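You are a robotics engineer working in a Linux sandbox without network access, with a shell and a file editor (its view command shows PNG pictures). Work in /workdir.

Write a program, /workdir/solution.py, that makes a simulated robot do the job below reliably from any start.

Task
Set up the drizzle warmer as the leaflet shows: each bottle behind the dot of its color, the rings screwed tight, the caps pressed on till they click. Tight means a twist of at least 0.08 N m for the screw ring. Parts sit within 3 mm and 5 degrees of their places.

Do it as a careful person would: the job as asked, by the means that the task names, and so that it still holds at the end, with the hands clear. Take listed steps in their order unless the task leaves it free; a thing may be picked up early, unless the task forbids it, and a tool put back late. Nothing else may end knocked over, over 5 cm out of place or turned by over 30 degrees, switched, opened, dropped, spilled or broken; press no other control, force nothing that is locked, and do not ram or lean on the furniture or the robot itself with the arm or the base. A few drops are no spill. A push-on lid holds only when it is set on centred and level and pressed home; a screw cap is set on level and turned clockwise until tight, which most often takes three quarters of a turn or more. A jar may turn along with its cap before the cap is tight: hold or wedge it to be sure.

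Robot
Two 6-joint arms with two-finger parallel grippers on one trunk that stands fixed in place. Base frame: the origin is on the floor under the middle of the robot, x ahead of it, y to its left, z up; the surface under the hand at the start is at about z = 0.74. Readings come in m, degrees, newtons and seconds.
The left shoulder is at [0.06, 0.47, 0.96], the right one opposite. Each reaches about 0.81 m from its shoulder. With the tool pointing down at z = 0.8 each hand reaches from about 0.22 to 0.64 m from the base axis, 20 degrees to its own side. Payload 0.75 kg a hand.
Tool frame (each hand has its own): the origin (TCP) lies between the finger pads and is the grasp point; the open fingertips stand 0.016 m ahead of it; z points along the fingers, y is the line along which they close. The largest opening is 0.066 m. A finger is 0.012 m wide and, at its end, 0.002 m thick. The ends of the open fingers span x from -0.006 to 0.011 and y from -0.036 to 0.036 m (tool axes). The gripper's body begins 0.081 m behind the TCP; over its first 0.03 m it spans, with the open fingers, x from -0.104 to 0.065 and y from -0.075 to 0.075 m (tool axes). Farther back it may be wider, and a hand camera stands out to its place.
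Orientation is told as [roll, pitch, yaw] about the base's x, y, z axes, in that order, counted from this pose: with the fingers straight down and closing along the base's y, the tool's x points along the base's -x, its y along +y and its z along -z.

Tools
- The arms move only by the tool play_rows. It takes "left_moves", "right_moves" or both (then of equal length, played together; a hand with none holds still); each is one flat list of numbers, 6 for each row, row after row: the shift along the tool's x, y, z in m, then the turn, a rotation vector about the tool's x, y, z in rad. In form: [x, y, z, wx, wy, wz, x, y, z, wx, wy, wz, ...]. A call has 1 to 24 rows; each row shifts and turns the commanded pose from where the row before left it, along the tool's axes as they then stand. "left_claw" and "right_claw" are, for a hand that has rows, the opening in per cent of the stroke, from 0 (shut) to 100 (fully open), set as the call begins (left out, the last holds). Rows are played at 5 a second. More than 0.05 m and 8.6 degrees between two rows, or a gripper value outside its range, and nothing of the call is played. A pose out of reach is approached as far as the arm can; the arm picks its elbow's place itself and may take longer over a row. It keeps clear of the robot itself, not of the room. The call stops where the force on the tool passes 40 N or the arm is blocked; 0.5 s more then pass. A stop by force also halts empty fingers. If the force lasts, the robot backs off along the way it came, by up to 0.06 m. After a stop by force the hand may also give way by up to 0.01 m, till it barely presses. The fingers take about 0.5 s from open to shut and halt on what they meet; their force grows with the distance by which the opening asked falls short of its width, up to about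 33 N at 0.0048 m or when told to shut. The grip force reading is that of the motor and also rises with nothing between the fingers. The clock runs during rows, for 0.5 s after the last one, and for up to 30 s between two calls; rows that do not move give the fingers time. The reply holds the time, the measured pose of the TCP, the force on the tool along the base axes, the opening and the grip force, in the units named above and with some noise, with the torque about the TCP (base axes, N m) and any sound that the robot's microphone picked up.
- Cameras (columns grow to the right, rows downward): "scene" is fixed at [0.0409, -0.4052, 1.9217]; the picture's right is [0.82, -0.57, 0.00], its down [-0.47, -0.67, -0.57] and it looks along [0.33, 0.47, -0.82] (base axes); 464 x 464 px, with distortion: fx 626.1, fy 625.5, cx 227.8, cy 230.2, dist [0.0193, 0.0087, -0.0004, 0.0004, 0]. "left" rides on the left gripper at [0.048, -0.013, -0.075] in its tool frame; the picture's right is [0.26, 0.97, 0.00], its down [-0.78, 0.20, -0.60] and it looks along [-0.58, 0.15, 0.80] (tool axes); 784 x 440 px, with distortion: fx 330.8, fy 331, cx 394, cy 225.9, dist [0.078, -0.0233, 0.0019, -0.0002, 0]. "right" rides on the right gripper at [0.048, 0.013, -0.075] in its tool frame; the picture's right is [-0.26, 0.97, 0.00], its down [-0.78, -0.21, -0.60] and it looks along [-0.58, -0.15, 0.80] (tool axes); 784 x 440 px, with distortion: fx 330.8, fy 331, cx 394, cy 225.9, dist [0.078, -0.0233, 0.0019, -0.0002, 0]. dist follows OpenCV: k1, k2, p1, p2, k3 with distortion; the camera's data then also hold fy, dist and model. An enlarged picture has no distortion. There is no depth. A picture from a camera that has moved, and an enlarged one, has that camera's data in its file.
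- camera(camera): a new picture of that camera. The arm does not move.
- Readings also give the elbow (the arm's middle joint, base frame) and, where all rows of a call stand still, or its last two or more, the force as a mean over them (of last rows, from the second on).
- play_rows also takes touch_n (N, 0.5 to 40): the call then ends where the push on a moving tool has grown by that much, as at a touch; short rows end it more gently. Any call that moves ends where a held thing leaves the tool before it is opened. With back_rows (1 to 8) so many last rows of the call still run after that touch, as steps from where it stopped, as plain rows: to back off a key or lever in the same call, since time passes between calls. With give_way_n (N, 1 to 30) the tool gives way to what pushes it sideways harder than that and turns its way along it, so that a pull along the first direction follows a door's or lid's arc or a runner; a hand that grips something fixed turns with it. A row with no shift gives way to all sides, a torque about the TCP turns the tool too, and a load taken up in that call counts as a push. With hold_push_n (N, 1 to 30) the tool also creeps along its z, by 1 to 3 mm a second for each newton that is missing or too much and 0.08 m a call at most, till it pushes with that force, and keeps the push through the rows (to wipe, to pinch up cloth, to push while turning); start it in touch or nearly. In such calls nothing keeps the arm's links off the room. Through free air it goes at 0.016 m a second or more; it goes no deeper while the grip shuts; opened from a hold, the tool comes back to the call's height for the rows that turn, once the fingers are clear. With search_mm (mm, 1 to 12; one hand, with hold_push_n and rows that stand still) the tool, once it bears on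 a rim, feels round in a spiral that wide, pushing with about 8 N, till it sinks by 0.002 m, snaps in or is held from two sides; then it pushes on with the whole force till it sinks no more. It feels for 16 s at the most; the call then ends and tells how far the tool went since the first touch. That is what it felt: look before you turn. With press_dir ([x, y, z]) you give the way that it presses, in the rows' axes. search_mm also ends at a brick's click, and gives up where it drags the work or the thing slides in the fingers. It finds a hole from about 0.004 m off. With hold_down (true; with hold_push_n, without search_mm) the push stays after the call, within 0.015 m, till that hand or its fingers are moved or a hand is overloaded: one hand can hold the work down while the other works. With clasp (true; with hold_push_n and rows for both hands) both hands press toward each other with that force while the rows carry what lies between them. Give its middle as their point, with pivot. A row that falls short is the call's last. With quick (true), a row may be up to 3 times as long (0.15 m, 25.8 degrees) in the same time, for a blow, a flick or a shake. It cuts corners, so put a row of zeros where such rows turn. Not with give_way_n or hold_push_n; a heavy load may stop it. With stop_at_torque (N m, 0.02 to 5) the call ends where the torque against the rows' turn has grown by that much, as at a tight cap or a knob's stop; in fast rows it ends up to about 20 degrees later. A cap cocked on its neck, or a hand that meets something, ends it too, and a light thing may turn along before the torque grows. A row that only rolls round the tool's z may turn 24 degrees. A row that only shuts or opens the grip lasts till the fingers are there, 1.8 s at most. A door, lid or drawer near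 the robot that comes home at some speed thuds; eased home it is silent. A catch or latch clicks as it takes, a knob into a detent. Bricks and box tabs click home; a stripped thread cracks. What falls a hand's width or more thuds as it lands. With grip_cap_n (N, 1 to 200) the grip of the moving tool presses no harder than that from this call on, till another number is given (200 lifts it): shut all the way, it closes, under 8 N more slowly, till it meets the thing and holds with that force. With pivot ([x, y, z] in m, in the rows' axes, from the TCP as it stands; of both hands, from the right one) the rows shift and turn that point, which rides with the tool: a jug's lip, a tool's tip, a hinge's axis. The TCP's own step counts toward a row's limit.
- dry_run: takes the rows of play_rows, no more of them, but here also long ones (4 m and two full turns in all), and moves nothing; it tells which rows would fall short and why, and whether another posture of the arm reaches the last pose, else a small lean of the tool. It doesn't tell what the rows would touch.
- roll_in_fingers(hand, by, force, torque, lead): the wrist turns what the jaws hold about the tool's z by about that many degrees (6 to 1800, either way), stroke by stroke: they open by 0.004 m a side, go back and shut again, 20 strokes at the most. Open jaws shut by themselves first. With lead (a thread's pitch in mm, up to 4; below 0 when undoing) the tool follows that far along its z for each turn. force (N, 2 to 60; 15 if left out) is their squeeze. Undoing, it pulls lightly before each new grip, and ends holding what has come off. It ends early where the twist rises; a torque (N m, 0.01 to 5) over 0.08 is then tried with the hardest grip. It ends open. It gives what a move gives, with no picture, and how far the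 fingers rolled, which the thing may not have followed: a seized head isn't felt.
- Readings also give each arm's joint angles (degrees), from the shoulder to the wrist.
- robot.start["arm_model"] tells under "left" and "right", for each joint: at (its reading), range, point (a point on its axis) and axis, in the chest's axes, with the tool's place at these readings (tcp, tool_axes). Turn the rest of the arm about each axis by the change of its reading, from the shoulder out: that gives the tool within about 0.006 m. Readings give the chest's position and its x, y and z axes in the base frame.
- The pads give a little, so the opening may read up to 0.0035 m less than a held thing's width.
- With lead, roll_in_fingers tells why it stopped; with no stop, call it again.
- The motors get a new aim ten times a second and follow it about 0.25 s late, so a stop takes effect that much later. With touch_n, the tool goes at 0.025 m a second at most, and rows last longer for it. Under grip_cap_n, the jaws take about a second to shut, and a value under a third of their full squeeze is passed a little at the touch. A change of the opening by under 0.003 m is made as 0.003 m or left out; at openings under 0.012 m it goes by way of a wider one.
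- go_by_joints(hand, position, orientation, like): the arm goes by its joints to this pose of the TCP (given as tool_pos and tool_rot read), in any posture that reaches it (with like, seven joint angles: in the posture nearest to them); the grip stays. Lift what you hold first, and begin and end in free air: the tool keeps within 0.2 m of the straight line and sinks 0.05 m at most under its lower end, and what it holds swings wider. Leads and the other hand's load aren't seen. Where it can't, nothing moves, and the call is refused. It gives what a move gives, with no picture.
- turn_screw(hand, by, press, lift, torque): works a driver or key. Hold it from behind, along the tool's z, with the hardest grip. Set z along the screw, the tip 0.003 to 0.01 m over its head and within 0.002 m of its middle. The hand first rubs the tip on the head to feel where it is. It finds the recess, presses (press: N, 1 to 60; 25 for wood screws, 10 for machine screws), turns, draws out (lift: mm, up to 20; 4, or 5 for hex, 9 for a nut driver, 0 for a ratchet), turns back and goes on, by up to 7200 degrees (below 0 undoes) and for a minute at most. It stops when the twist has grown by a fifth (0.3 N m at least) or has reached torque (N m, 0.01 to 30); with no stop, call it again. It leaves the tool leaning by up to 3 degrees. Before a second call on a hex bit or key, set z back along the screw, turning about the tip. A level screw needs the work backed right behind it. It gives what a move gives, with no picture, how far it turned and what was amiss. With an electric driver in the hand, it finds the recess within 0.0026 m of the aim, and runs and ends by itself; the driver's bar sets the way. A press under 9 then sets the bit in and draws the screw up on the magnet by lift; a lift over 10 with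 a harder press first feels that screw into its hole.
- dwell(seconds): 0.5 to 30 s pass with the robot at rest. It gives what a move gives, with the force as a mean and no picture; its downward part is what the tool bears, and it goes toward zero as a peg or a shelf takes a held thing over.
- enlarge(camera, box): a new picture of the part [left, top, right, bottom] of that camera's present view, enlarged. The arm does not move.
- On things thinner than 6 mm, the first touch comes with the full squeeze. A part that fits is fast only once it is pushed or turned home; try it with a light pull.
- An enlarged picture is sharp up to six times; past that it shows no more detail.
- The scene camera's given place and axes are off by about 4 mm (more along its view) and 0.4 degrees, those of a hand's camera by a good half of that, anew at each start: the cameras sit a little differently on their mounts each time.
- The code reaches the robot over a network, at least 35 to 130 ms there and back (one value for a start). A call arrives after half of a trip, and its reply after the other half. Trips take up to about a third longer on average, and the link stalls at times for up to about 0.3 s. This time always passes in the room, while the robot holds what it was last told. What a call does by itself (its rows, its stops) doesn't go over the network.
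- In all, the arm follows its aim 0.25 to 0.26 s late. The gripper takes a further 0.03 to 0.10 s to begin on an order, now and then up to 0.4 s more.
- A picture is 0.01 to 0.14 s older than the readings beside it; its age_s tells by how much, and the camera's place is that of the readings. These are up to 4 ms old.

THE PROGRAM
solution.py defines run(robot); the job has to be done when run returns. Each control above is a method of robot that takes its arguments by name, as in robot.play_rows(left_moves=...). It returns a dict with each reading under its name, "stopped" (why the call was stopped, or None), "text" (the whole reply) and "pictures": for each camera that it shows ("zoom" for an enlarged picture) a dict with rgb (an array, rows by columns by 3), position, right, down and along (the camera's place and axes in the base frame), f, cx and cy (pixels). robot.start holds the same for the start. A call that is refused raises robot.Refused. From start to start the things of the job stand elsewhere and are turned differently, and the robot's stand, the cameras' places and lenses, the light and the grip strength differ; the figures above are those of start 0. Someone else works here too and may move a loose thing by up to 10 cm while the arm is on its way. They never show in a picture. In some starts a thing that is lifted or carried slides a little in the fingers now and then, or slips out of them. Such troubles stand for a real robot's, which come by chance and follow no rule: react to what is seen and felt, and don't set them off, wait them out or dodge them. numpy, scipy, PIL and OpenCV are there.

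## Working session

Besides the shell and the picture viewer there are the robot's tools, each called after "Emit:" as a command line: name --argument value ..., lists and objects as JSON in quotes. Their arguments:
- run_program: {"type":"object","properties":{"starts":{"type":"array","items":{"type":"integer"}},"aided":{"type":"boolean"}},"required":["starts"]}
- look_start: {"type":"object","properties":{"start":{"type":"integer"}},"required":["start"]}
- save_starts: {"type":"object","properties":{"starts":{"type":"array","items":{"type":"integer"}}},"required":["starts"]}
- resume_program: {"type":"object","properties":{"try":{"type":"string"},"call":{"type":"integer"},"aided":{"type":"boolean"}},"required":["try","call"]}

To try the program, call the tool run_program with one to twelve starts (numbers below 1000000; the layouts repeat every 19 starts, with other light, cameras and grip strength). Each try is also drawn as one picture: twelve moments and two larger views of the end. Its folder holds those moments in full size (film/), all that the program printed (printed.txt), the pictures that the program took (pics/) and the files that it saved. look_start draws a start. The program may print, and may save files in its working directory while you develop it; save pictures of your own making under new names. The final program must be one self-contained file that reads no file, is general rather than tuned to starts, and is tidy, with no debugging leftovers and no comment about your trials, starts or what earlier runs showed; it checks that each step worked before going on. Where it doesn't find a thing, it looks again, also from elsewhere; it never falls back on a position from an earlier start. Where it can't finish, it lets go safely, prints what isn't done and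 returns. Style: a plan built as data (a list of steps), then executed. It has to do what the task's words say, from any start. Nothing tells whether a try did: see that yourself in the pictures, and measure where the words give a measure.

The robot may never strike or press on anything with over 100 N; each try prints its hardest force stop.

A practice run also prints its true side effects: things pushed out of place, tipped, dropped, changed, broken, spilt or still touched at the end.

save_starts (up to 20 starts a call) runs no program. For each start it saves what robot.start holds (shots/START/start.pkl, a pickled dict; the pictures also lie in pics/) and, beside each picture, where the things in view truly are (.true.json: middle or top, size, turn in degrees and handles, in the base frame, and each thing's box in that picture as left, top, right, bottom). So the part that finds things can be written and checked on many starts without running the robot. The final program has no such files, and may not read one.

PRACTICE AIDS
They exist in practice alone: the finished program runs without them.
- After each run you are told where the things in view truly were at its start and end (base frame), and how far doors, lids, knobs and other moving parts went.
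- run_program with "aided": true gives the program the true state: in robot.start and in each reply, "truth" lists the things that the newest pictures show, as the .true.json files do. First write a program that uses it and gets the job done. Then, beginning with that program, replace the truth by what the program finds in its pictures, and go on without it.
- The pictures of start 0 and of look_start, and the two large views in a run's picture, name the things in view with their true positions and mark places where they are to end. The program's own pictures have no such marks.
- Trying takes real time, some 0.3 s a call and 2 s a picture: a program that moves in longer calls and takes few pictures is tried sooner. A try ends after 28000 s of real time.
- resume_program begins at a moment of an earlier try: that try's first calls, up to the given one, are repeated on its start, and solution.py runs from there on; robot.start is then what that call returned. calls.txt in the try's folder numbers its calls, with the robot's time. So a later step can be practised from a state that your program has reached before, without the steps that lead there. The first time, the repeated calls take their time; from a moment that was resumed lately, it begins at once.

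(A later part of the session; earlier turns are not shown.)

```bash
cd /workdir && cat src/60_world.py
```

```text
# ---------------------------------------------------------------------------------------------
# The work place: what is where, and moving about in it
# ---------------------------------------------------------------------------------------------

# Tool poses (x, y, z; yaw, tilt, lean in degrees) that show the whole table and exercise all joints.
SURVEY = {
    "left": [(0.26, 0.12, 1.08, -90, -20, 20), (0.30, 0.26, 1.00, -30, -20, 0), (0.26, 0.26, 1.04, 0, -10, -10),
             (0.30, 0.44, 1.00, -10, -10, -20), (0.44, 0.34, 1.04, 10, -20, 0), (0.48, 0.08, 1.08, 70, -10, -20),
             (0.48, 0.32, 1.04, 90, -20, -20), (0.50, 0.46, 1.04, 100, -10, 10), (0.32, 0.54, 1.00, 10, -10, 10),
             (0.56, 0.57, 1.08, -90, -20, 0), (0.60, 0.38, 1.05, -120, -20, 0), (0.56, 0.20, 1.08, -150, -20, 20),
             (0.48, 0.18, 1.08, -150, -20, 0), (0.26, 0.57, 1.00, -90, -10, 0)],
    "right": [(0.54, -0.30, 1.06, 110, 10, 0), (0.48, -0.24, 1.04, 140, -10, 10), (0.48, -0.12, 1.04, 160, -20, 0),
              (0.38, -0.22, 1.08, 100, -10, -10), (0.26, -0.20, 1.00, 80, 0, 0), (0.36, -0.08, 1.00, 40, 0, -15),
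              (0.26, 0.02, 1.00, 0, -10, 10), (0.44, -0.06, 1.08, -50, -20, 20)]}
PARKING = np.array([0.22, 0, 0.1])
CLUTTER_HEIGHT = 48
WALL_GAP = 0.03
LEDGES = (WARMER_TOP, COVER_SEAT + COVER.height)


def colour_at(views, point, radius):
    """Median log colour of a level disc, relative to the table's tint."""
    disc = point + lattice(*[(-0.6, -0.2, 0.2, 0.6)] * 2, [0]) * radius / MM
    colours = [np.median(view.colours_at(disc), axis=0) - view.arm.table_tint for view in best_views(views, point, 4)]
    return np.median(colours, axis=0) if colours else np.zeros(3)


class World:
    def __init__(self, robot):
        self.arms = [Arm(robot, side) for side in SURVEY]
        self.things, self.wall = [], np.inf
        self.clutter, self.table = np.zeros(AREA.shape, np.uint16), np.ones(AREA.shape, bool)

    def all(self, name):
        return [thing for thing in self.things if thing.kind.name == name]

    def under(self, thing):
        """The parts of the bottle on which a thing sits, if it does."""
        return [other for other in self.things if other.placed and not other.kind.shape.long
                and norm((other.middle - thing.middle)[:2]) < 15 * MM]

    def terrain(self, without=(), arm=None, more=()):
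        """What is in the way; for an arm, that includes the other one unless it is parked."""
        heights = self.clutter.copy()
        for other in self.arms:
            if arm not in (None, other) and not other.parked:
                points, pads = arm_points(other, other.here[None], other.opening)
                for point, pad, row, column in zip(points[0], pads + 0.025, *AREA.cells(points[0])):
                    cv2.circle(heights, (int(column), int(row)), int(pad / AREA.cell), 1000, -1)
        held = [other.load.thing for other in self.arms if other.load]
        return Terrain(heights, [thing for thing in (*self.things, *more) if thing not in (*without, *held)], self.wall)

    # -- moving about

    def way(self, arm, goal):
        """Tool poses that lead up, across and down to a goal, no higher than need be."""
        terrain, start = self.terrain(arm=arm), arm.here
        for detour, height in itertools.product((0, 0.12, 0.2), np.arange(min(start[2, 3], goal[2, 3]), 1.15, 0.02)):
            up, over = (shifted(pose, Z * max(height - pose[2, 3], 0)) for pose in (start, goal))
            aside = [shifted(pose, -Y * max(pose[1, 3] + detour - self.wall, 0)) for pose in (up, over)]
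            stops = [arm.within_reach(pose) for pose in (up, *aside, over)]
            postures = np.array([arm.readings_for(pose) for pose in stops])
            sweep = np.vstack([np.linspace(a, b, int(abs(b - a).max() / (4 * DEG)) + (4 if norm(b - a) else 1))
                               for a, b in zip(postures, postures[1:])])
            if terrain.passable(arm, np.array([arm.tool_pose(q, arm.errors) for q in sweep])):
                return stops
        raise Setback(f"the {arm.side} arm finds no free way")

    def travel(self, arm, goal):
        for other in self.arms:
            if other is not arm and not other.load:
                self.park(other)
        self.carry_on(arm, goal)

    def stand_offs(self, arm, pose, offset, sight, hiders):
        """Tool poses that hold the part beside a pose, clear of everything; the best views of `sight` come first."""
        tool, terrain, load, options = shifted(arm.load.tool_for(pose), offset), self.terrain(), arm.load, []
        for step in lattice((-20, 20, 55), (-70, -35, 0, 35, 70), [0]) @ turn(Z * yaw_of(tool)).T:
            goals = (arm.within_reach(shifted(tool, step + Z * more)) for more in np.arange(0, 0.2, 0.015))
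            goal = next((goal for goal in goals if terrain.passable(arm, goal[None])), None)
            if goal is not None:
                seen = Outline(*sight.solid, arm.view_from(goal), [*hiders, (load.thing.kind.shape, goal @ load.hold)])
                worth = (1 / (np.linalg.norm((seen.points - pose[:3, 3])[:, :2], axis=1) + 5 * MM)).sum()
                options.append((8 * norm((goal - tool)[:3, 3]) - np.log(worth + 1), goal))
        return [goal for _, goal in sorted(options, key=lambda option: option[0])]

    def carry_on(self, arm, goal):
        goal = arm.within_reach(goal)
        up, *across = self.way(arm, goal)
        arm.parked = False
        if up[2, 3] > arm.here[2, 3] + 4 * MM:
            arm.move(up)
        for last, stop in zip([up] + across, across):
            if norm(difference(stop, last)) > 1e-6 and not arm.go(arm.readings_for(stop)):
                raise Setback(f"the {arm.side} arm was stopped on its way: {arm.reply['stopped']}")
        if goal[2, 3] < across[-1][2, 3] - 4 * MM:
            arm.move(goal)

    def park(self, arm):
        if not arm.parked:
            if arm.here[2, 3] < 1.0:
                arm.move(arm.within_reach(shifted(arm.here, Z * (1.0 - arm.here[2, 3]))))
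            parking = hand_pose(arm.shoulder + PARKING, 0)
            if arm.here[1, 3] > self.wall - 0.15:
                arm.go(arm.readings_for(arm.within_reach(shifted(arm.here, Y * (self.wall - 0.15 - arm.here[1, 3])))))
            arm.go(arm.readings_for(parking))
            arm.parked = True

    # -- taking stock

    def photograph(self):
        views = []
        for arm in self.arms[::-1]:
            self.park(arm)
        for arm in self.arms:
            arm.grip(STROKE)
            arm.parked = False
            for x, y, z, yaw, tilt, lean in SURVEY[arm.side]:
                arm.jump(arm.joints(frame((x, y, z), turn(Z * yaw * DEG) @ turn(X * lean * DEG) @ turn(-Y * tilt * DEG) @ DOWN)))
                views.append(arm.look())
            self.park(arm)
        return views

    def take_stock(self, views):
        """Calibrates the arms on the views and finds the kit in them."""
        for arm in self.arms:
            arm.finger_sights = []
            arm.sight_fingers([view for view in views if view.arm is arm][:8])
        for gate, slack in ((8 * DEG, 20), (0.5 * DEG, 2)):
            points, sightings = feature_tracks(views, gate)
            adjust_bundle(self.arms, views, points, sightings, slack=slack)
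        for arm in self.arms:
            arm.table_tint = table_tint([view for view in views if view.arm is arm])
        self.things = []
        self.find_kinds(Search(views, AREA), ("warmer", "cover", "liner", "stand", "bottle", "ring"))
        marked = [thing for thing in self.things if len(thing.kind.marks) and thing.support > thing.kind.sure]
        marks, mark_sightings = landmark_tracks(marked, views)
        everything, heights = np.vstack([points, marks]), [TABLE + m[2] for thing in marked for m in thing.kind.marks]
        misses = adjust_bundle(self.arms, views, everything,
                               np.vstack([sightings, mark_sightings + [0, len(points), 0, 0, 0]]), heights, slack=3)
        for thing in self.things:
            thing.pose[2, 3] = TABLE
            thing.pose = Fit(thing.kind.shape, thing.pose, best_views(views, thing.middle, 6), on_table(thing, 3)).pose
        self.find_kinds(self.search_table(views), ("cap", "thermometer", "nozzle"))
        firm = np.bincount(sightings[:, 1].astype(int), misses[:len(sightings)] > 1.5) == 0
        self.map_clutter(views, everything[:len(points)][firm])

    def find_kinds(self, search, names):
        for kind in (KINDS[name] for name in names):
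            self.things += search.find(kind, self.things, kind.count, kind.rests[:2 if kind.name == "cap" else 1])

    def search_table(self, views):
        """A search of the whole table that leaves out bulky things which are no part of the kit."""
        search = Search(views, AREA)
        taken = np.any([AREA.under(thing, 12 * MM) for thing in self.things], axis=0)
        search.rule_out(AREA.grown(AREA.grown((search.bare < 0.3) & ~taken, -28 * MM), 36 * MM))
        return search

    def map_clutter(self, views, points):
        """Finds the table's edges and whatever else stands on it; tall things are taken as slopes."""
        bare, seen = bare_map(views, AREA, self.things)
        clear = AREA.grown(AREA.grown((bare > 0.8) & (seen > 0.1), -15 * MM), 15 * MM)
        rows, columns = (np.nonzero(clear.mean(axis) > 0.12)[0] for axis in (1, 0))
        self.table = np.zeros(AREA.shape, bool)
        self.table[:rows.max(), columns.min():] = True
        self.wall = AREA.floor[rows.max(), 0, 1] + WALL_GAP
        foreign = (bare < 0.3) & (seen > 0.1) & AREA.grown(self.table, -8 * MM)
        blobs, count = ndimage.label(AREA.grown(AREA.grown(foreign, -12 * MM), 14 * MM))
        self.clutter = (ndimage.binary_fill_holes(blobs) * CLUTTER_HEIGHT).astype(np.uint16)
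        high = points[points[:, 2] > TABLE + 0.025]
        for label in range(1, count + 1):
            own = high[blobs[AREA.cells(high)] == label]
            if len(own) > 15 and np.percentile(own[:, 2], 80) > TABLE + CLUTTER_HEIGHT * MM:
                weights = np.ones(len(own))
                for _ in range(8):
                    plane = np.linalg.lstsq(np.c_[own[:, :2], np.ones(len(own))] * weights[:, None], own[:, 2] * weights)[0]
                    weights = 1 / np.hypot(own[:, :2] @ plane[:2] + plane[2] - own[:, 2], 5 * MM)
                cells = AREA.grown(blobs == label, 6 * MM)
                self.clutter[cells] = np.clip((AREA.floor[cells][:, :2] @ plane[:2] + plane[2] - TABLE) / MM + 12, 12, 290)

    def match_colours(self, views):
        """Gives every bottle the slot behind the dot that is most like the dot on its top."""
        bottles, warmer = self.all("bottle"), self.all("warmer")[0]
        dots = np.array([colour_at(views, apply(warmer.pose, np.array([x, DOT_Y, 50]) * MM), DOT_RADIUS * MM) for x in SLOT_X])
        tops = np.array([colour_at(views, apply(bottle.pose, Z * BOTTLE.height), 4 * MM) for bottle in bottles])
        gaps = np.linalg.norm((tops - tops.mean(0))[:, None] - (dots - dots.mean(0)), axis=2)
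        for bottle, slot in zip(bottles, min(itertools.permutations(range(4)), key=lambda p: gaps[range(4), p].sum())):
            bottle.slot = slot

    # -- looking closer

    def examine(self, point, radius, count=3, arms=None):
        """Views of the surroundings of a point, from directions as different as can be reached."""
        best = None
        for arm in arms or [arm for arm in self.arms if not arm.load]:
            terrain = self.terrain(arm=arm if arms else None)
            turns = np.array([hand_pose(np.zeros(3), yaw * DEG, tilt * DEG)
                              for yaw in range(0, 360, 15) for tilt in (-18, -3, 12, 27)] * 3)
            spans = np.repeat([0.14 + radius, 0.2 + radius, 0.28 + radius], len(turns) // 3)
            cameras = turns @ arm.mount
            rays = cameras[:, :3, 2]
            poses = turns.copy()
            poses[:, :3, 3] = point - rays * spans[:, None] - cameras[:, :3, 3]
            costs = strain(arm, poses) + 12 * spans + 4 * np.maximum(0.7 + rays[:, 2], 0)
            fine = np.isfinite(costs)
            if fine.any():
                sight = point - rays[fine, None] * np.linspace(0.045, 0.2, 20)[:, None]
                costs[fine] += np.where(terrain.room(arm, poses[fine], STROKE) > 13 * MM, 0, np.inf)
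                costs[fine] += 4 * (terrain.gaps(sight).min(1) < 5 * MM)
            chosen, total = [], 0.0
            for _ in range(count):
                apart = np.arccos(np.clip((rays @ rays[chosen].T).max(1, initial=0), -1, 1))
                worth = 6 * np.minimum(apart, 1) - costs
                chosen.append(worth.argmax())
                total += worth.max()
            if np.isfinite(total) and (best is None or total > best[0]):
                best = (total, arm, sorted(poses[chosen], key=lambda pose: arm.joints(pose)[5]))
        if best is None:
            raise Setback("no camera can be brought near enough")
        _, arm, poses = best
        views = []
        for pose in poses:
            self.travel(arm, pose)
            if arm.opening < STROKE - 3 * MM:
                arm.grip(STROKE)
            views.append(arm.look(point, radius))
        return views

    def sightings(self, thing, views, grid, count):
        """Where a thing may be, the likeliest first: on the table or, after a fall, on or against the warmer."""
        kind, others, middle = thing.kind, self.others(thing), grid.floor.mean((0, 1))
        found = Search(views, grid).find(kind, others, count)
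        if kind.holds and not (found and found[0].support > kind.sure):
            poses = slanted_poses(kind.shape, views, middle) if kind.shape.long else []
            strays = []
            for stray in (Thing(kind, pose) for pose in [*poses, thing.seat] if pose is not None):
                fit = Fit(kind.shape, stray.pose, views, anyhow(stray, 1.5), solids_round(stray, others))
                strays.append(Thing(kind, fit.pose, fit.support - 0.05))
            if not kind.shape.long:
                search = Search(views, grid)
                search.rule_out(~grid.under(self.all("warmer")[0], kind.shape.radius))
                strays += search.find(kind, [other for other in others if not other.kind.shape.long], 1,
                                      [shifted(rest, Z * ledge) for rest in kind.rests for ledge in LEDGES])
            found += sorted(strays, key=lambda stray: -stray.support)[:1]
        return sorted((guess for guess in found if guess.support > SEEN * kind.sure), key=lambda guess: -guess.support)

    def inspect(self, thing, point):
        """Looks for a thing close round a point; notes its pose and returns True if it is there."""
        shape = thing.kind.shape
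        radius = max(shape.radius, shape.height / 2) + 18 * MM
        for _ in range(3):
            grid = Grid(point - radius, point + radius, AREA.cell if radius > 0.05 else 0.7 * MM)
            found = self.sightings(thing, self.examine(point, radius, 4), grid, 1)
            if not found or found[0].support < SEEN * thing.kind.sure + 0.05:
                break
            point, last = found[0].middle, point
            if norm(point - last) < 0.5 * radius:
                self.relocate(thing, found[0].pose)
                thing.support = 1.0
                return True
        return False

    def others(self, thing):
        return [other for other in self.things if other is not thing and not other.lost
                and not (other.placed and thing.kind.name == "warmer")]

    def relocate(self, thing, pose):
        """Notes a thing's new pose; what is set up in the warmer goes along with it."""
        if thing.kind.name == "warmer":
            for other in self.things:
                if other.placed:
                    other.pose = pose @ inverse(thing.pose) @ other.pose
        thing.pose, thing.lost = pose, False

    def find_again(self, thing):
        """Looks for a thing where it was, then round about, then all over the table."""
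        last, shape = thing.middle, thing.kind.shape
        thing.lost = True
        ground = Terrain(self.clutter, self.others(thing), self.wall).layers[(*AREA.cells(last), 0)] * MM
        last[2] = min(last[2], TABLE + ground + shape.height / 2)
        if self.inspect(thing, last):
            return
        reach = 0.12 + max(shape.radius, shape.height / 2)
        for wide in (False, True):
            if wide:
                guesses = self.search_table(self.photograph()).find(thing.kind, self.others(thing), 3)
            else:
                views = self.examine(np.r_[last[:2], TABLE], 0.13, 5)
                guesses = self.sightings(thing, views, Grid(last - reach, last + reach, AREA.cell), 3)
            if any(guess.support > SEEN * thing.kind.sure and self.inspect(thing, guess.middle) for guess in guesses):
                return
        raise Setback(f"a {thing.kind.name} is nowhere to be seen")

    def free_spots(self, thing, count=16):
        """Places with room to set a thing down, those that both arms reach well first."""
        need = max(thing.kind.shape.radius, thing.kind.shape.height / 2 * (thing.kind.name == "thermometer")) + 18 * MM
        spots = AREA.floor[AREA.grown(self.table, -need)][::7]
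        room = ~AREA.grown(self.terrain([thing]).layers[..., 0] > 0, need)
        spots = spots[room[AREA.cells(spots)]]
        middle = np.c_[np.full(len(spots), 0.34), np.clip(spots[:, 1], -0.02, 0.06)]
        chosen = []
        spots = spots[np.argsort(np.linalg.norm((spots[:, :2] - middle) * [1, 0.6], axis=1))]
        while len(spots) and len(chosen) < count:
            chosen.append(spots[0])
            spots = spots[np.linalg.norm(spots - spots[0], axis=1) > 0.06]
        return chosen

    def stations(self, thing):
        """Choices for every place and way in which a thing may be set down in between."""
        kind, terrain = thing.kind, self.terrain([thing])
        standing = [rest for rest in kind.rests if rest[2, 2] > 0.9]
        lying = [rest for rest in kind.rests if abs(rest[2, 2]) < 0.9 and thing.pose[2, 2] < 0.9]
        yaws = np.arange(0, 2 * np.pi, 30 * DEG)
        upright_yaws = yaws[:6] if kind.shape.long else yaws[:1]
        rests = [flat(0, 0, 0, yaw) @ rest for some, turns in ((standing, upright_yaws), (lying, yaws))
                 for rest in some for yaw in turns]
        return [Choices(self.arms, kind, shifted(rest, spot), terrain, 0.04)
                for spot in self.free_spots(thing) for rest in rests]

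    def best_move(self, things, seat, rise, bearers=()):
        """The cheapest first move that brings one of some like things toward a seat."""
        kind = things[0].kind
        finish = Choices(self.arms, kind, seat, self.terrain([*things, *bearers]), rise)
        starts = [Choices(self.arms, kind, thing.pose, self.terrain([thing, *self.under(thing)]), 0.05) for thing in things]
        moves = [route(self.arms, thing, start, finish) for thing, start in zip(things, starts)]
        least = 3 * finish.cost.min() + HOP_COST
        if min(move.cost for move in moves) > least:
            easiest = int(np.argmin([start.cost.min() + 3 * lean_of(thing.pose) for thing, start in zip(things, starts)]))
            moves.append(route(self.arms, things[easiest], starts[easiest], finish, self.stations(things[easiest])))
        return min(moves, key=lambda move: move.cost)

    def clearing_move(self, thing, later):
        """The move that brings a thing to the front, if the things `later` would get in the way of it."""
        now = Choices(self.arms, thing.kind, thing.pose, self.terrain([thing]), 0.05)
        then = Choices(self.arms, thing.kind, thing.pose, self.terrain([thing, *self.all("bottle")], more=later), 0.05)
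        if then.cost.min() > now.cost.min() + HOP_COST / 2:
            stations = self.stations(thing)
            return route(self.arms, thing, now, min(stations, key=lambda s: s.cost[0].min()), stations, False)
```

```bash
cd /workdir && cat src/65_handling.py src/90_run.py src/27_parts.py
```

```text
# ---------------------------------------------------------------------------------------------
# Taking parts up and setting them down
# ---------------------------------------------------------------------------------------------

MOST_HOPS = 6


class Load:
    """A part between an arm's fingers; `hold` is its pose in the tool's frame.

    `refuge` tells where it can be set down: the pose to let go of it in, and the one it then takes.
    """

    def __init__(self, thing, hold, opening, refuge):
        self.thing, self.hold, self.opening, self.refuge = thing, hold, opening, refuge

    @property
    def points(self):
        surface = self.thing.kind.shape.surface
        return apply(self.hold, surface[::len(surface) // 150 + 1])

    def tool_for(self, pose):
        return pose @ inverse(self.hold)

    def follow(self, arm):
        self.thing.pose = arm.here @ self.hold
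        if arm.opening < 0.4 * self.opening - 1.2 * MM or "left the tool" in (arm.reply["stopped"] or ""):
            arm.load, self.thing.lost = None, True
            raise Setback(f"the {self.thing.kind.name} slipped out of the fingers")


def clearing_height(thing, tool, way=Z):
    """How far the tool has to draw back for its fingertips to be well clear of a thing."""
    return max(((thing.points - apply(tool, FINGERTIP)) @ way).max() + 10 * MM, 18 * MM)


def take(world, move):
    """Goes to a part, looks whether it is still there, and picks it up."""
    arm, thing, hold, kind = move.arm, move.thing, move.hold, move.thing.kind
    out = way_out(kind, thing.pose)
    rise = clearing_height(thing, thing.pose @ hold.tool, out)
    arm.grip(hold.grip.opening)
    world.travel(arm, shifted(thing.pose @ hold.tool, out * (rise + 18 * MM)))
    views = [arm.look(thing.points, 8 * MM)]
    freedom = on_table(thing, 2.5) if thing.at_rest else anyhow(thing, 1.5)
    fit = Fit(kind.shape, thing.pose, views, freedom, solids_round(thing, world.others(thing)))
    if not thing.shown_by(fit):
        thing.lost = True
        raise Setback(f"the {kind.name} is not where it was")
    thing.pose = fit.pose
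    if righted(thing, views) is not fit.pose:
        thing.lost = True
        raise Setback(f"the {kind.name} seems to lie the other way round")
    grasp = thing.pose @ hold.tool
    top = shifted(grasp, out * rise)
    arm.shunned.append(grasp)
    arm.settle(shifted(top, -out * 6 * MM), shifted(top, out * 8 * MM), FINGERTIP, 1.2 * MM)
    arm.settle(grasp, top, FINGERTIP, 1.8 * MM, afresh=False)
    if arm.miss(grasp, FINGERTIP)[2] < -1.5 * MM:
        arm.lower(grasp, FINGERTIP)
    arrived = norm(arm.miss(grasp, FINGERTIP)) < 3.5 * MM
    if arrived:
        arm.grip(0, rows=4)
    if not -4.5 * MM < arm.opening - hold.grip.width < 2 * MM + SLACK * hold.grip.pinch:
        thing.lost = True
        raise Setback(f"the fingers did not {'close on' if arrived else 'get down beside'} the {kind.name}")
    arm.shunned.pop()
    thing.seat = move.target if move.station is None else None
    offset = arm.miss(grasp, FINGERTIP) @ arm.here[:3, :3] * [1, 0, 1]
    taken = grasp @ inverse(move.final.tool)
    arm.load = Load(thing, shifted(inverse(move.final.tool), offset), min(arm.opening, hold.grip.width),
                    (taken, taken) if move.station is None else (move.target, move.station))
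    arm.lift(20 * MM)


def check_hold(arm, view=None):
    """Finds out how the part sits between the fingers; it may have slid."""
    load, shape = arm.load, arm.load.thing.kind.shape
    pose, view = load.thing.pose, view or arm.look(load.thing.points, 6 * MM)
    lever = pose[:3, 3] - apply(arm.here, FINGERTIP - 4 * MM * Z)
    spin = min(0.1 / shape.radius, 3)
    fits = []
    for slide in (1, 4):
        fits.append(Fit(shape, pose, [view], freedoms((slide, 0.3, slide), (0.3 * spin, slide * spin, 0.3 * spin),
                                                     arm.here[:3, :3], lever)))
        if fits[0].support > load.thing.kind.sure:
            break
    fit = fits[-1] if fits[-1].support > fits[0].support + 0.05 else fits[0]
    if fit.support < SEEN * load.thing.kind.sure:
        raise Setback(f"the {load.thing.kind.name} cannot be made out between the fingers")
    load.hold, load.thing.pose = inverse(arm.here) @ fit.pose, fit.pose


def let_go(arm):
    thing, opening = arm.load.thing, arm.load.opening
    arm.rest()
    arm.load = None
    arm.grip(opening_for(opening + 2 * MM), rows=2)
    arm.lift(clearing_height(thing, arm.here) + 18 * MM)


def set_down(world, arm):
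    """Puts the held part on the table."""
    load, (target, station) = arm.load, arm.load.refuge
    world.travel(arm, shifted(load.tool_for(target), Z * 25 * MM))
    try:
        check_hold(arm)
    except Setback:
        target = shifted(target, Z * 2 * MM)
    else:
        target = shifted(target, Z * (TABLE - apply(target, load.thing.kind.shape.surface)[:, 2].min()))
    goal = load.tool_for(target)
    top = shifted(goal, Z * 16 * MM)
    arm.settle(shifted(goal, Z * 4 * MM), top, FINGERTIP, 1.5 * MM)
    arm.drop(shifted(goal, -Z * MM), top)
    let_go(arm)
    load.thing.pose = station


def bring(world, things, seat, rise, bearers=()):
    """Gets one of some like parts into a hand that can put it on a seat; returns that arm."""
    for _ in range(MOST_HOPS):
        for thing in things:
            if thing.lost:
                world.find_again(thing)
        move = world.best_move(things, seat, rise, bearers)
        if not np.isfinite(move.cost):
            move.thing.lost = True
            raise Setback(f"no way is open to bring a {move.thing.kind.name} to its place")
        take(world, move)
        if move.station is None:
            return move.arm
        set_down(world, move.arm)
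        things = [move.thing]
    raise Setback(f"the {things[0].kind.name} does not come to lie as it should")


def leave_here(arm):
    """Lowers the held part onto whatever is under it."""
    thing = arm.load.thing
    arm.slide(Z * (TABLE - thing.points[:, 2].min()), touch_n=15)
    let_go(arm)
    thing.lost = True


def free_hands(world, anywhere=False):
    """After a setback: sets down whatever is held and draws both hands back."""
    for arm in world.arms:
        if not arm.load and not arm.parked:
            arm.rest()
            arm.grip(opening_for(arm.opening), rows=2)
            arm.lift(40 * MM)
    for arm in world.arms:
        if arm.load and anywhere:
            leave_here(arm)
        elif arm.load:
            arm.lift(50 * MM)
            set_down(world, arm)
# ---------------------------------------------------------------------------------------------
# The plan, in the leaflet's order
# ---------------------------------------------------------------------------------------------

Step = collections.namedtuple("Step", "title action arguments", defaults=[()])
SLOTS = range(len(SLOT_X))
PLAN = [
    Step("look over the table", Job.survey),
    Step("parts behind the warmer to the front", Job.clear_parts, ("cover",)),
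    Step("liner into the well", Job.put_liner),
    Step("warmer within reach", Job.draw_warmer_near),
    Step("cover onto the liner", Job.put_cover),
    Step("parts behind the bottles to the front", Job.clear_parts, ("bottle", "ring", "cap")),
    *[Step(f"bottle behind dot {slot + 1}", Job.put_bottle, (slot,)) for slot in SLOTS],
    *[Step(f"nozzle onto bottle {slot + 1}", Job.put_nozzle, (slot,)) for slot in SLOTS],
    *[Step(f"ring screwed tight on bottle {slot + 1}", Job.put_ring, (slot,)) for slot in SLOTS],
    *[Step(f"cap pressed onto bottle {slot + 1}", Job.put_cap, (slot,)) for slot in SLOTS],
    Step("thermometer into its hole", Job.put_thermometer),
]
ATTEMPTS = 6


def attempt(job, step):
    """Tries a step once; after any mishap the hands are freed for whatever comes next."""
    try:
        step.action(job, *step.arguments)
        return True
    except Exception as mishap:
        print(f"{step.title}: {mishap}")
    for anywhere in (False, False, True, True):
        try:
            free_hands(job.world, anywhere)
            break
        except Exception as mishap:
            print(f"freeing the hands: {mishap}")
    return False


def work_off(job, plan):
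    """Like steps may wait for each other, but the next sort waits for them all. Returns what is undone."""
    undone = list(plan)
    for _, steps in itertools.groupby(plan, key=lambda step: step.action):
        steps = list(steps)
        for step in steps * ATTEMPTS:
            if step in undone and attempt(job, step):
                undone.remove(step)
        if any(step in undone for step in steps):
            break
    return undone


def run(robot):
    job = Job(robot)
    undone = work_off(job, PLAN)
    for arm in job.world.arms:
        job.world.park(arm)
    print("Not done: " + "; ".join(step.title for step in undone) if undone else "The warmer is set up.")
# ---------------------------------------------------------------------------------------------
# The kit and the gripper. Every part's origin is the middle of its foot. The warmer's origin lies
# under the middle of its well, its x axis runs along the well and its dots are on the -y side.
# ---------------------------------------------------------------------------------------------

SLOT_X = (-84, -28, 28, 84)
DOT_Y, DOT_RADIUS = -46, 9.4
PROBE_HOLE = (135, 0)
# Heights of the parts' feet: on the warmer, above the table; on a bottle, above the bottle's foot.
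WARMER_TOP, LINER_SEAT, COVER_SEAT, BOTTLE_SEAT, PROBE_SEAT = np.array([50, 16, 53.5, 20, 16]) * MM
NOZZLE_SEAT, RING_START, RING_SEAT, CAP_SEAT = np.array([102, 98.8, 93, 126.7]) * MM

WARMER = Shape(
    Loft([(0, 152, 56, 8), (50, 152, 56, 8)], at=(0, -12), rims={1: LIGHT_IN}),
    Loft([(16, 115.8, 25.8, 1.5), (50, 115.8, 25.8, 1.5)], hollow=True, rims={1: DARK_IN}),
    Loft([(16, 2.6, 2.6, 1.6), (50, 2.6, 2.6, 1.6)], at=PROBE_HOLE, hollow=True, rims={1: DARK_IN}),
    *[Loft([(49.9, DOT_RADIUS), (50, DOT_RADIUS)], at=(x, DOT_Y), rims={1: DARK_IN}) for x in SLOT_X])
LINER = Shape(
    Loft([(0, 114.8, 24.8, 5.5), (45.6, 114.8, 24.8, 5.5)]),
    Loft([(2, 112.5, 22.2, 3.2), (45.6, 112.5, 22.2, 3.2)], hollow=True, rims={1: DARK_IN}))
COVER = Shape(
    Loft([(0, 119, 29, 1), (13, 119, 29, 1)], rims={1: PURPLE_IN}),
    Loft([(0, 116, 26, 1), (9, 116, 26, 1)], hollow=True),
    *[Loft([(9, 18.8, 18.8, 7), (13, 18.8, 18.8, 7)], at=(x, 0), hollow=True, rims={0: ANY, 1: ANY}) for x in SLOT_X])
BOTTLE = Shape(
    Loft([(0, 18, 18, 8.5), (72, 18, 18, 8.5), (78.7, 18, 18, 8.5), (86, 12.2, 12.2, 5.5)],
         rims={0: ANY, 1: ANY, 2: ANY, 3: ANY}, limbs={0: ANY, 1: ANY}),
    Loft([(86, 11.5), (93, 11.5), (94, 12.2), (100.5, 12.2), (102, 11.4)], rims={4: ANY}),
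    Loft([(102, 7.9), (107.8, 7.9), (110, 6.5)], rims={2: ANY}, limbs={0: ANY}),
    Loft([(110, 5), (110.05, 5)], rims={1: DARK_IN}))
NOZZLE = Shape(
    Loft([(0, 12), (2, 12)], rims={1: ANY}),
    Loft([(2, 9.5), (13, 9.5), (24, 6.05)], rims={0: ANY, 2: ANY}, limbs={0: ANY, 1: ANY}),
    Loft([(24, 4), (31.3, 4), (33, 2.8)], rims={2: ANY}, limbs={0: ANY}),
    Loft([(30, 1.3), (33, 1.3)], hollow=True, rims={1: DARK_IN}))
RING = Shape(
    Loft([(0, 16.6), (13, 16.6), (14, 15.5)], rims={0: ANY, 1: ANY}, limbs={0: ANY}),
    Loft([(0, 13), (11.3, 13), (11.4, 10.5), (14, 10.5)], hollow=True, rims={3: ANY}))
CAP = Shape(
    Loft([(0, 7), (9.4, 7), (16, 7), (18, 6.3), (19, 5.4)], rims={0: ANY, 1: ANY, 3: ANY, 4: ANY}, limbs={0: ANY, 1: ANY}),
    Loft([(0, 4.3), (9, 4.3)], hollow=True, rims={0: DARK_IN}))
PROBE = Shape(
    Loft([(66, 4), (68.3, 14.4), (79.3, 14.4), (80.5, 13)], rims={1: ANY, 2: ANY, 3: ANY}, limbs={1: ANY}),
    Loft([(0, 0.5), (3, 2), (66, 2)], limbs={0: ANY, 1: ANY}))
STAND = Shape(
    Loft([(0, 25, 25, 1), (42, 25, 25, 1)], rims={1: ANY}),
    Loft([(10, 2.6), (42, 2.6)], hollow=True, rims={1: DARK_IN}))

FINGERTIP = np.array([4.3, 0, 16.4]) * MM
STROKE, SLACK = 66 * MM, 12 * MM
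PITCH_STEP = 7.5
ALL_ROUND = np.arange(0, 360, 7.5)


def opening_for(width):
    return min(width + SLACK, STROKE)


class Grip:
    """Where the fingers take a part (mm, degrees): their tips `height` above its foot and `aside` from
    its middle, where it is `width` wide. The tool may face `facings` in the part's frame, pitch about
    its closing line by up to `pitch`, and lean across that line by `leans`. A `makeshift` serves only
    to move the part. What is pinched by a thin wall comes into line with the fingers.
    """

    def __init__(self, height, width, pitch, facings=ALL_ROUND, leans=(0,), aside=0, cost=0.0, makeshift=False):
        self.height, self.width, self.aside, self.pinch = height * MM, width * MM, aside * MM, width < 4
        self.opening = opening_for(self.width + SLACK * self.pinch)
        self.pitches = np.arange(-(pitch // PITCH_STEP), pitch // PITCH_STEP + 1) * PITCH_STEP
        self.facings, self.leans, self.cost, self.makeshift = facings, leans, cost, makeshift


class Hold:
    """A grip at one facing, lean and pitch; `tool` is the tool's pose in the part's frame."""

    def __init__(self, grip, facing, lean, pitch):
        self.grip, self.facing, self.pitch = grip, facing * DEG, pitch * DEG
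        axes = turn(X * lean * DEG) @ turn(-Y * self.pitch) @ DOWN
        tips = Y * grip.aside + Z * (grip.height + (2 + 4 * abs(np.sin(self.pitch))) * MM) + axes[:, 2] * 2 * MM
        self.tool = flat(0, 0, 0, self.facing) @ frame(tips - axes @ FINGERTIP, axes)
        self.cost = grip.cost + grip.pinch * (lean / 25) ** 2


class Kind:
    """A sort of part.

    period: the turn about its axis after which it looks the same (0 if round);
    sure: the support from which a sighting needs no closer look;
    rests: the ways it can lie on the table, as (lean of its axis, height of its origin);
    tint: how its colour differs from the table's; marks: points on it (mm) that help to calibrate;
    pitch: the one at which it is best held for putting it in place.
    Holds that differ only by the part's symmetry form a family. Its neighbours differ by a pitch step,
    and it is `shut` into another one if the part turns as the fingers close.
    """

    def __init__(self, name, shape, count, period, sure, rests, grips=(), tint=None, marks=(), pitch=0):
        self.name, self.shape, self.count, self.period, self.sure = name, shape, count, period * DEG, sure
        self.tint, self.marks, self.pitch = tint, np.array(marks) * MM, pitch * DEG
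        self.rests = [frame((-np.sin(lean * DEG) * shape.height / 2, 0, lift * MM), turn(Y * lean * DEG))
                      for lean, lift in rests]
        self.holds, members = [], {}
        for grip in grips:
            for facing, lean, pitch in itertools.product(grip.facings, grip.leans, grip.pitches):
                members.setdefault((grip, facing % period if period else 0, lean, pitch), []).append(len(self.holds))
                self.holds.append(Hold(grip, facing, lean, pitch))
        self.tools = np.array([hold.tool for hold in self.holds])
        self.openings = np.array([hold.grip.opening for hold in self.holds])
        self.families = np.array(list(members.values()))
        order = {family: index for index, family in enumerate(members)}
        self.neighbours = np.array([[order.get((*family[:3], family[3] + step * PITCH_STEP), index) for step in (0, -1, 1)]
                                    for family, index in order.items()])
        self.shut = np.array([order[grip, facing, 0 if grip.pinch else lean, pitch] for grip, facing, lean, pitch in order])


UPRIGHT, ALONG, ACROSS = (0, 0), (0, 180), (90, 270)
PURPLE, RED = unit(np.array([[1, -6, 5], [9, -5, -4.0]]))
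KINDS = {kind.name: kind for kind in (
    Kind("warmer", WARMER, 1, 360, 0.4, [UPRIGHT], marks=[(x, y, 50) for x in (-100, 100) for y in (-46, 26)]),
    Kind("cover", COVER, 1, 180, 0.55, [UPRIGHT], [Grip(3, 58, 45, ALONG), Grip(5, 18.4, 38, ACROSS, cost=2)],
         PURPLE, [(-84, 0, 12), (84, 0, 12)]),
    Kind("liner", LINER, 1, 180, 0.72, [UPRIGHT],
         [Grip(28, 50, 45, ALONG), Grip(37, 50, 45, ALONG, cost=2), Grip(27, 52, 30, ALONG, (-14, 14), cost=5),
          *[Grip(34, 2.5, 30, ALONG, range(-45, 46, 15), aside, 4, True) for aside in (-23.6, 23.6)]]),
    Kind("stand", STAND, 1, 90, 0.6, [UPRIGHT]),
    Kind("bottle", BOTTLE, 4, 90, 0.44, [UPRIGHT, (90, 18)], [Grip(90, 24.4, 143, ALL_ROUND[::2])], marks=[(0, 0, 85)]),
    Kind("ring", RING, 4, 0, 0.55, [UPRIGHT, (90, 16.4), (180, 14)],
         [Grip(4, 32.8, 180), Grip(7, 32.8, 53, cost=2, makeshift=True),
          *[Grip(6, 9, 45, aside=aside, cost=6, makeshift=True) for aside in (-12, 12)]], PURPLE, [(0, 0, 11)]),
    Kind("cap", CAP, 4, 0, 0.7, [UPRIGHT, (90, 7), (180, 19)],
         [Grip(5, 14, 180), Grip(7.5, 19, 0, leans=[90], cost=2, makeshift=True)], RED),
    Kind("thermometer", PROBE, 1, 0, 0.6, [(79.3, 1.4)], [Grip(69, 28.8, 128)], pitch=20),
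    Kind("nozzle", NOZZLE, 4, 0, 0.6, [UPRIGHT, (105, 12.1)],
         [Grip(5, 19, 158), Grip(24, 8, 53, cost=3, makeshift=True)]))}

# One finger in the tool frame (mm), with y counted outward from its tip.
FINGER_PIECES = [np.array([[-0.9, 0, 16.3], [9.4, 0, 16.5], [9.4, 2, 16.5], [-0.9, 2, 16.3],
                           [-24, 6.3, -48], [20.3, 5.4, -38], [20.3, 24.4, -38], [-24, 30, -48]]),
                 np.array([(x, y, z) for x, z in ((15, -37), (26, -45), (28, -51), (25, -57), (20, -71),
                                                  (-31, -71), (-30, -50)) for y in (6, 30)])]
FINGER_PLANES = [ConvexHull(piece * MM).equations for piece in FINGER_PIECES]
FINGER_EDGES = [([9.38, 0, 16.51], [-0.87, -0.16, 16.2], Z),
                ([-0.87, -0.16, 16.2], [-15.22, 3.78, -23.8], -X),
                ([9.19, 2.89, 14.56], [14.97, 14.44, -13.44], X)]


class Fingertips:
    """The edges that the open fingers show against the room."""
    radius, long = 0.04, False

    @staticmethod
    def edges(eye, spacing):
        return [(*line_samples(*((np.array([start, end]) * MM + Y * STROKE / 2) * [1, side, 1]), out, spacing), DARK_IN)
                for start, end, out in FINGER_EDGES for side in (1, -1)]

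    @staticmethod
    def hides(points, eye):
        return np.zeros(len(points), bool)


FINGERTIPS = Fingertips()
```

```bash
cd /workdir && cat exp/x_dbg.py; cat exp/sum.sh; cat exp/odd.py; cat exp/ed.py; cat exp/sh.py
```

```text
# ======== development diagnostics (not part of the final program) ========
import pickle, time, traceback
np.set_printoptions(precision=1,suppress=True,linewidth=220,floatmode='fixed',sign=' ')
import builtins
_log=open('log.txt','a',buffering=1)
def print(*a,**k): builtins.print(*a,**k,file=_log)
traceback.print_exc=lambda: print(traceback.format_exc())
class D: n=0;calls=0;truth={};job=None;pics=0;step='';heard=[];robot=None;clock=0
def _draw(fit,label):
    for o in fit.outlines[:2]:
        im=o.view.rgb.copy();gap,clear=o.nearest_edges(3);near=np.hypot(.7,.1*MM*o.view.scale(fit.pose[:3,3]))
        for s,g,c in zip(o.spots,gap,clear): cv2.circle(im,tuple((s*8).round().astype(int).tolist()),10,(0,255,0) if abs(g)<1.5*near and c>.4 else (255,0,0),-1,cv2.LINE_AA,3)
        cv2.putText(im,'%d %s %.2f'%(D.n,label,fit.support),(4,20),0,.7,(255,255,0),2)
        cv2.imwrite('f%03d_%s%s.jpg'%(D.n,label,'' if o is fit.outlines[0] else '_b'),im[...,::-1],[1,85])
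_Fit=Fit
class Fit(_Fit):
    def __init__(self,shape,pose,views,freedom,others=(),coarse=True):
        import sys;who=sys._getframe(1).f_code.co_name;_Fit.__init__(self,shape,pose,views,freedom,others,coarse)
        if who in('find','landmark_tracks','take_stock','sight_fingers'): return
        D.n+=1;name=[k for k,v in globals().items() if v is shape][0].lower();d=difference(self.pose,pose)
        print('    f%d %s %s sup %.2f sh %.2f d'%(D.n,who,name,self.support,self.share),d[:3]/MM,d[3:]/DEG);_draw(self,who+'_'+name)
        if self.support<.5 or D.keep: pickle.dump(dict(name=name,pose=pose,freedom=freedom,views=[{k:x for k,x in v.__dict__.items() if k not in('arm','cache')} for v in views],others=[([k for k,v in globals().items() if v is s][0],p) for s,p in others]),open('f%03d.pkl'%D.n,'wb'))
D.keep=False;D.limit=2200;D.more=900
def truths(p,r=.02):
    for t in D.truth or []:
        m=t.get('centre')
        if m is not None and norm(np.array(m[:2])-p[:2])<r: print('      TRUE',t['name'],t['centre'],t['yaw'],t['tilt'])
def _wrap(owner,name,after):
    f=owner[name] if isinstance(owner,dict) else getattr(owner,name)
    def g(*a,**k):
        r=f(*a,**k);after(r,*a,**k);return r
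    owner.__setitem__(name,g) if isinstance(owner,dict) else setattr(owner,name,g)
def _note(a): return [l[:200] for l in a.reply['text'].split('\n') if not l.strip().startswith(('left_','right_','chest','clock'))]
def _force(a): return np.array(a.reply[a.side+'_wrist_force'])
def _read(r,a,reply):
    if reply is a.robot.start: return
    D.calls+=1;D.clock=reply['clock'];extra=[l for l in reply['text'].split('\n') if 'heard' in l]
    if (reply['stopped'] and 'torque' not in reply['stopped']) or extra: print('    !',D.robot.n,a.side,(reply['stopped'] or '')[:90],*extra)
_wrap(Arm,'read',_read)
_wrap(Arm,'settle',lambda r,a,pose,top,point=np.zeros(3),tolerance=.6*MM,afresh=True:norm(a.miss(pose,point))>tolerance and print('    settle left',a.miss(pose,point)/MM))
_wrap(Arm,'drop',lambda r,a,pose,top:norm(a.miss(pose,FINGERTIP))>4*MM and print('    drop miss',a.miss(pose,FINGERTIP)/MM))
_wrap(Arm,'lower',lambda r,a,pose,point=np.zeros(3),*x,**k:print('    lower miss',a.miss(pose,point)/MM,'F',_force(a)))
_take=take
def take(w,m):
    print('  take',m.thing.kind.name,m.arm.side,m.thing.middle/MM,'lean %.0f pitch %.0f'%(lean_of(m.thing.pose)/DEG,m.hold.pitch/DEG),'*'*(m.hold.grip.cost>0),'cost %.1f'%m.cost,'->',m.station[:3,3]/MM if m.station is not None else 'seat','call',D.robot.n)
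    try: _take(w,m)
    except Setback: print('    opening %.1f'%(m.arm.opening/MM));raise
    print('    took %.1f'%(m.arm.opening/MM),'off',(m.arm.load.hold-inverse(m.final.tool))[:3,3]/MM)
_wrap(globals(),'set_on',lambda r,a,pose,deep,att:print('    set_on',(a.load.thing.pose-pose)[:3,3]/MM,'F',_force(a)))
_wrap(globals(),'tip_in',lambda r,a,rim,*x:print('    tip_in',difference(a.load.thing.pose,rim)[:3]/MM,difference(a.load.thing.pose,rim)[3:]/DEG,'F',_force(a)))
def _turned(r,j,poses,*s,**k):
    a=j.world.arms[0];e=a.miss(poses[-1],Z*.011)/MM
    print(' %d%s:%.2f'%(len(poses),'s'*len(k),a.twist),e if norm(e)>2 else '',end='' if r else 'STOP')
_wrap(Job,'turn_through',_turned)
_wrap(Job,'screw_ring',lambda r,j,s,b:print(' turned %.0f'%(j.turned[s]/DEG)))
_wrap(globals(),'press_home',lambda r,a,goal:print('    pressed',r,a.miss(goal,FINGERTIP)/MM,'over',(a.here-a.aim)[:3,3]/MM,_force(a)))
_wrap(Job,'look_over',lambda r,j,slot:(print('    yaw %.1f of %.1f'%(r[1]/DEG,yaw_of(j.one('cover').pose)/DEG)),truths(j.stacks[slot]['bottle'].middle)))
def _keep(views,name): pickle.dump(dict(views=[dict({k:x for k,x in v.__dict__.items() if k not in('arm','cache')},tint=v.arm.table_tint) for v in views],truth=D.truth),open(name,'wb'))
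_wrap(World,'examine',lambda r,*a,**k:setattr(D,'views',r))
_wrap(World,'inspect',lambda r,w,t,p:r or _keep(D.views,'inspect_%d.pkl'%D.robot.n))
_wrap(World,'inspect',lambda r,w,t,p:print('  inspect',t.kind.name,p/MM,r,t.middle/MM,'lean %.0f'%(lean_of(t.pose)/DEG)))
_wrap(World,'take_stock',lambda r,w,v:print('  stock',' '.join('%s%d'%(t.kind.name[:3],t.support*100) for t in w.things),'wall %.3f'%w.wall))
_wrap(Search,'find',lambda r,s,k,*a:s.grid is not AREA and print('    find',k.name,[(round(t.support,2),round(lean_of(t.pose)/DEG)) for t in r]))
import fcntl,ctypes,gc,resource
def _locked(owner,name):
    f=getattr(owner,name)
    def g(*a,**k):
        if D.lock: return f(*a,**k)
        D.lock=open('/workdir/tmp/heavy.lock');fcntl.flock(D.lock,fcntl.LOCK_EX)
        try: return f(*a,**k)
        finally:
            for v in a[1]: v.cache.clear()
            edge_directions.cache_clear();gc.collect();ctypes.CDLL('libc.so.6').malloc_trim(0);D.lock.close();D.lock=None
    setattr(owner,name,g)
D.lock=None;_locked(World,'take_stock');cv2.setNumThreads(1)
_attempt=attempt
def _save(job,name):
    names={id(t):i for i,t in enumerate(job.world.things)}
    pickle.dump(dict(arms=[dict({k:v for k,v in a.__dict__.items() if k not in('robot','lens','reply','load','lag','drop_lag')},lags=[{k:v for k,v in l.__dict__.items() if k!='linkage'} for l in(a.lag,a.drop_lag)],lens_data=dict(f=a.lens.focal[0],fy=a.lens.focal[1],cx=a.lens.centre[0],cy=a.lens.centre[1],dist=a.lens.bend)) for a in job.world.arms],things=[dict(t.__dict__,kind=t.kind.name) for t in job.world.things],
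        world={k:getattr(job.world,k) for k in('wall','clutter','table')},stacks=[{k:names[id(t)] for k,t in s.items()} for s in job.stacks],job=dict(turned=job.turned,drawn=job.drawn),n=D.n),open(name,'wb'))
def attempt(job,step):
    def action(*a):
        try: step.action(*a)
        except Setback: raise
        except Exception: traceback.print_exc();raise
    return _attempt(job,step._replace(action=action))
class Limit(BaseException): pass
class Counter:
    def __init__(s,r): s.r=r;s.n=0;s.start=r.start;s.Refused=r.Refused
    def __getattr__(s,k):
        f=getattr(s.r,k)
        def g(**a):
            s.n+=1
            try: r=f(**a)
            except s.Refused as e: print('    REFUSED',k,str(e)[:200]);raise
            if r.get('truth'): D.truth=r['truth']
            if s.n>D.limit: raise Limit('call limit')
            return r
        return g
_run=run
def run(robot):
    D.robot=Counter(robot);t=time.time()
    try: _run(D.robot)
    except BaseException: traceback.print_exc()
    print('calls',D.robot.n,'clock',D.clock,'real %.0f'%(time.time()-t));builtins.print(open('log.txt').read().split('\n')[-3][:150])
def restore(robot,name,start):
    """Job from a saved state (for resume_program)."""
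    S=pickle.load(open(name,'rb'));S0=pickle.load(open('/workdir/shots/%d/start.pkl'%(start%19),'rb'))
    job=Job.__new__(Job);w=job.world=World.__new__(World);w.__dict__.update(S['world']);w.arms=[];D.n=S['n']
    for d in S['arms']:
        a=Arm.__new__(Arm);a.__dict__.update(d);a.robot=robot;a.load=None;a.mirror=1 if a.side=='left' else -1;a.shunned=d.get('shunned',[]);a.reply=robot.start
        pic=dict(rgb=np.zeros((*a.picture_size[::-1],3),np.uint8),**d['lens_data']) if 'lens_data' in d else S0['pictures'][a.side]
        a.lag,a.drop_lag=Lag(a),Lag(a,DROP_BIAS)
        for l,s in zip((a.lag,a.drop_lag),d.get('lags',[])): l.__dict__.update(s)
        a.lens=View(pic,a);w.arms.append(a)
    w.things=[]
    for d in S['things']:
        t=Thing(KINDS[d['kind']],d['pose']);t.__dict__.update(dict(d,kind=KINDS[d['kind']]));w.things.append(t)
    job.stacks=[{k:w.things[i] for k,i in s.items()} for s in S['stacks']]
    job.turned=[0.]*4;job.drawn=False
    for k,v in S.get('job',{}).items(): setattr(job,k,v)
    return job
def resumed(folder,call,first,last=99):
    """Makes run() carry on with PLAN[first:last] from a saved state."""
    global run
    def run(robot):
        global Job
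        D.robot=Counter(robot);D.robot.n=call;D.limit=call+D.more;t=time.time()
        job=restore(D.robot,'/workdir/runs/%s/state_%d.pkl'%(folder,call),int(folder.split('start')[1]))
        try:
            if callable(first): first(job)
            else: work_off(job,PLAN[first:last])
        except BaseException: traceback.print_exc()
        print('calls',D.robot.n,'clock',D.clock,'real %.0f'%(time.time()-t))
#!/bin/bash
# sum.sh RUN : setbacks and oddities per start
for d in $(ls -d /workdir/runs/$1_start* | sort -V); do f=$d/log.txt; [ -f $f ] || f=$d/printed.txt
echo "# ${d##*/}: $(grep -v '^ \|^==\|^Not done' $f | cut -c1-110 | sed 's/^[a-z0-9 -]*: //' | uniq -c | sed 's/^ *1 //; s/^ *//' | tr '\n' ';' | cut -c1-${2:-600})"; done
import re,sys,glob,os
for d in sorted(glob.glob('/workdir/runs/%s_start*'%sys.argv[1]),key=lambda d:int(d.split('start')[1])):
    if len(sys.argv)>2 and d.split('start')[1] not in sys.argv[2:]: continue
    f=d+'/log.txt' if os.path.exists(d+'/log.txt') else d+'/printed.txt';L=open(f).read().split('\n');step='';out=[];n={}
    for l in L:
        if l.startswith('=='): step=l.split()[1];call=l.split('call ')[1].split()[0];n={};continue
        m=re.match(r'\s+(f\d+) (\w+) (\w+) sup (\S+) sh \S+ d \[(.*?)\] \[(.*?)\]',l)
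        if m:
            t,r=[[float(x) for x in m[k].split()] for k in(5,6)]
            if step=='0': continue
            if float(m[4])<.45 or max(map(abs,t))>3 or max(map(abs,r[:2]))>4: out.append('%s:%s %s %s %s %s %s'%(step,m[1],m[2],m[3],m[4],[round(x) for x in t],[round(x) for x in r]))
        for k in('set_on','tip_in'):
            if l.strip().startswith(k):
                n[k]=n.get(k,0)+1
                if n[k]>1 and step!='0': out.append('%s:%s#%d'%(step,k,n[k]))
        if 'pressed False' in l or 'stopped' in l and step!='0': out.append(step+':'+l.strip()[:60])
        if l.startswith('    yaw') and abs(float(l.split()[1]))>3: out.append(step+':'+l.strip())
    print('#',d.split('_')[-1],'; '.join(out).replace(', ',','))
def sub(f,a,b):
    import glob
    f=glob.glob('/workdir/src/%s*'%f)[0] if '/' not in f else '/workdir/'+f
    s=open(f).read();assert s.count(a)==1,(f,s.count(a),a);open(f,'w').write(s.replace(a,b))
def cut(f,a,b,new):
    """replace from the start of a up to (not including) b"""
    import glob
    f=glob.glob('/workdir/src/%s*'%f)[0] if '/' not in f else '/workdir/'+f
    s=open(f).read();assert s.count(a)==1,(f,s.count(a),a);i=s.index(a);j=s.index(b,i+1) if b else len(s);open(f,'w').write(s[:i]+new+s[j:])
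import sys,glob
exec(open('/workdir/exp/dev.py').read())
# sh.py RUN n n .. RUN n ..   (RUN contains '_')
ims=[]
for a in sys.argv[1:]:
    if '_' in a: run='/workdir/runs/'+a;continue
    fs=sorted(glob.glob(run+'/pics/%03d_*.png'%int(a[1:]))) if a[0]=='p' else sorted(glob.glob(run+'/f%03d_*.jpg'%int(a)))
    for f in fs: ims.append(cv2.resize(cv2.imread(f)[...,::-1],None,fx=.75,fy=.75,interpolation=cv2.INTER_AREA))
sheet(ims,1780)
```

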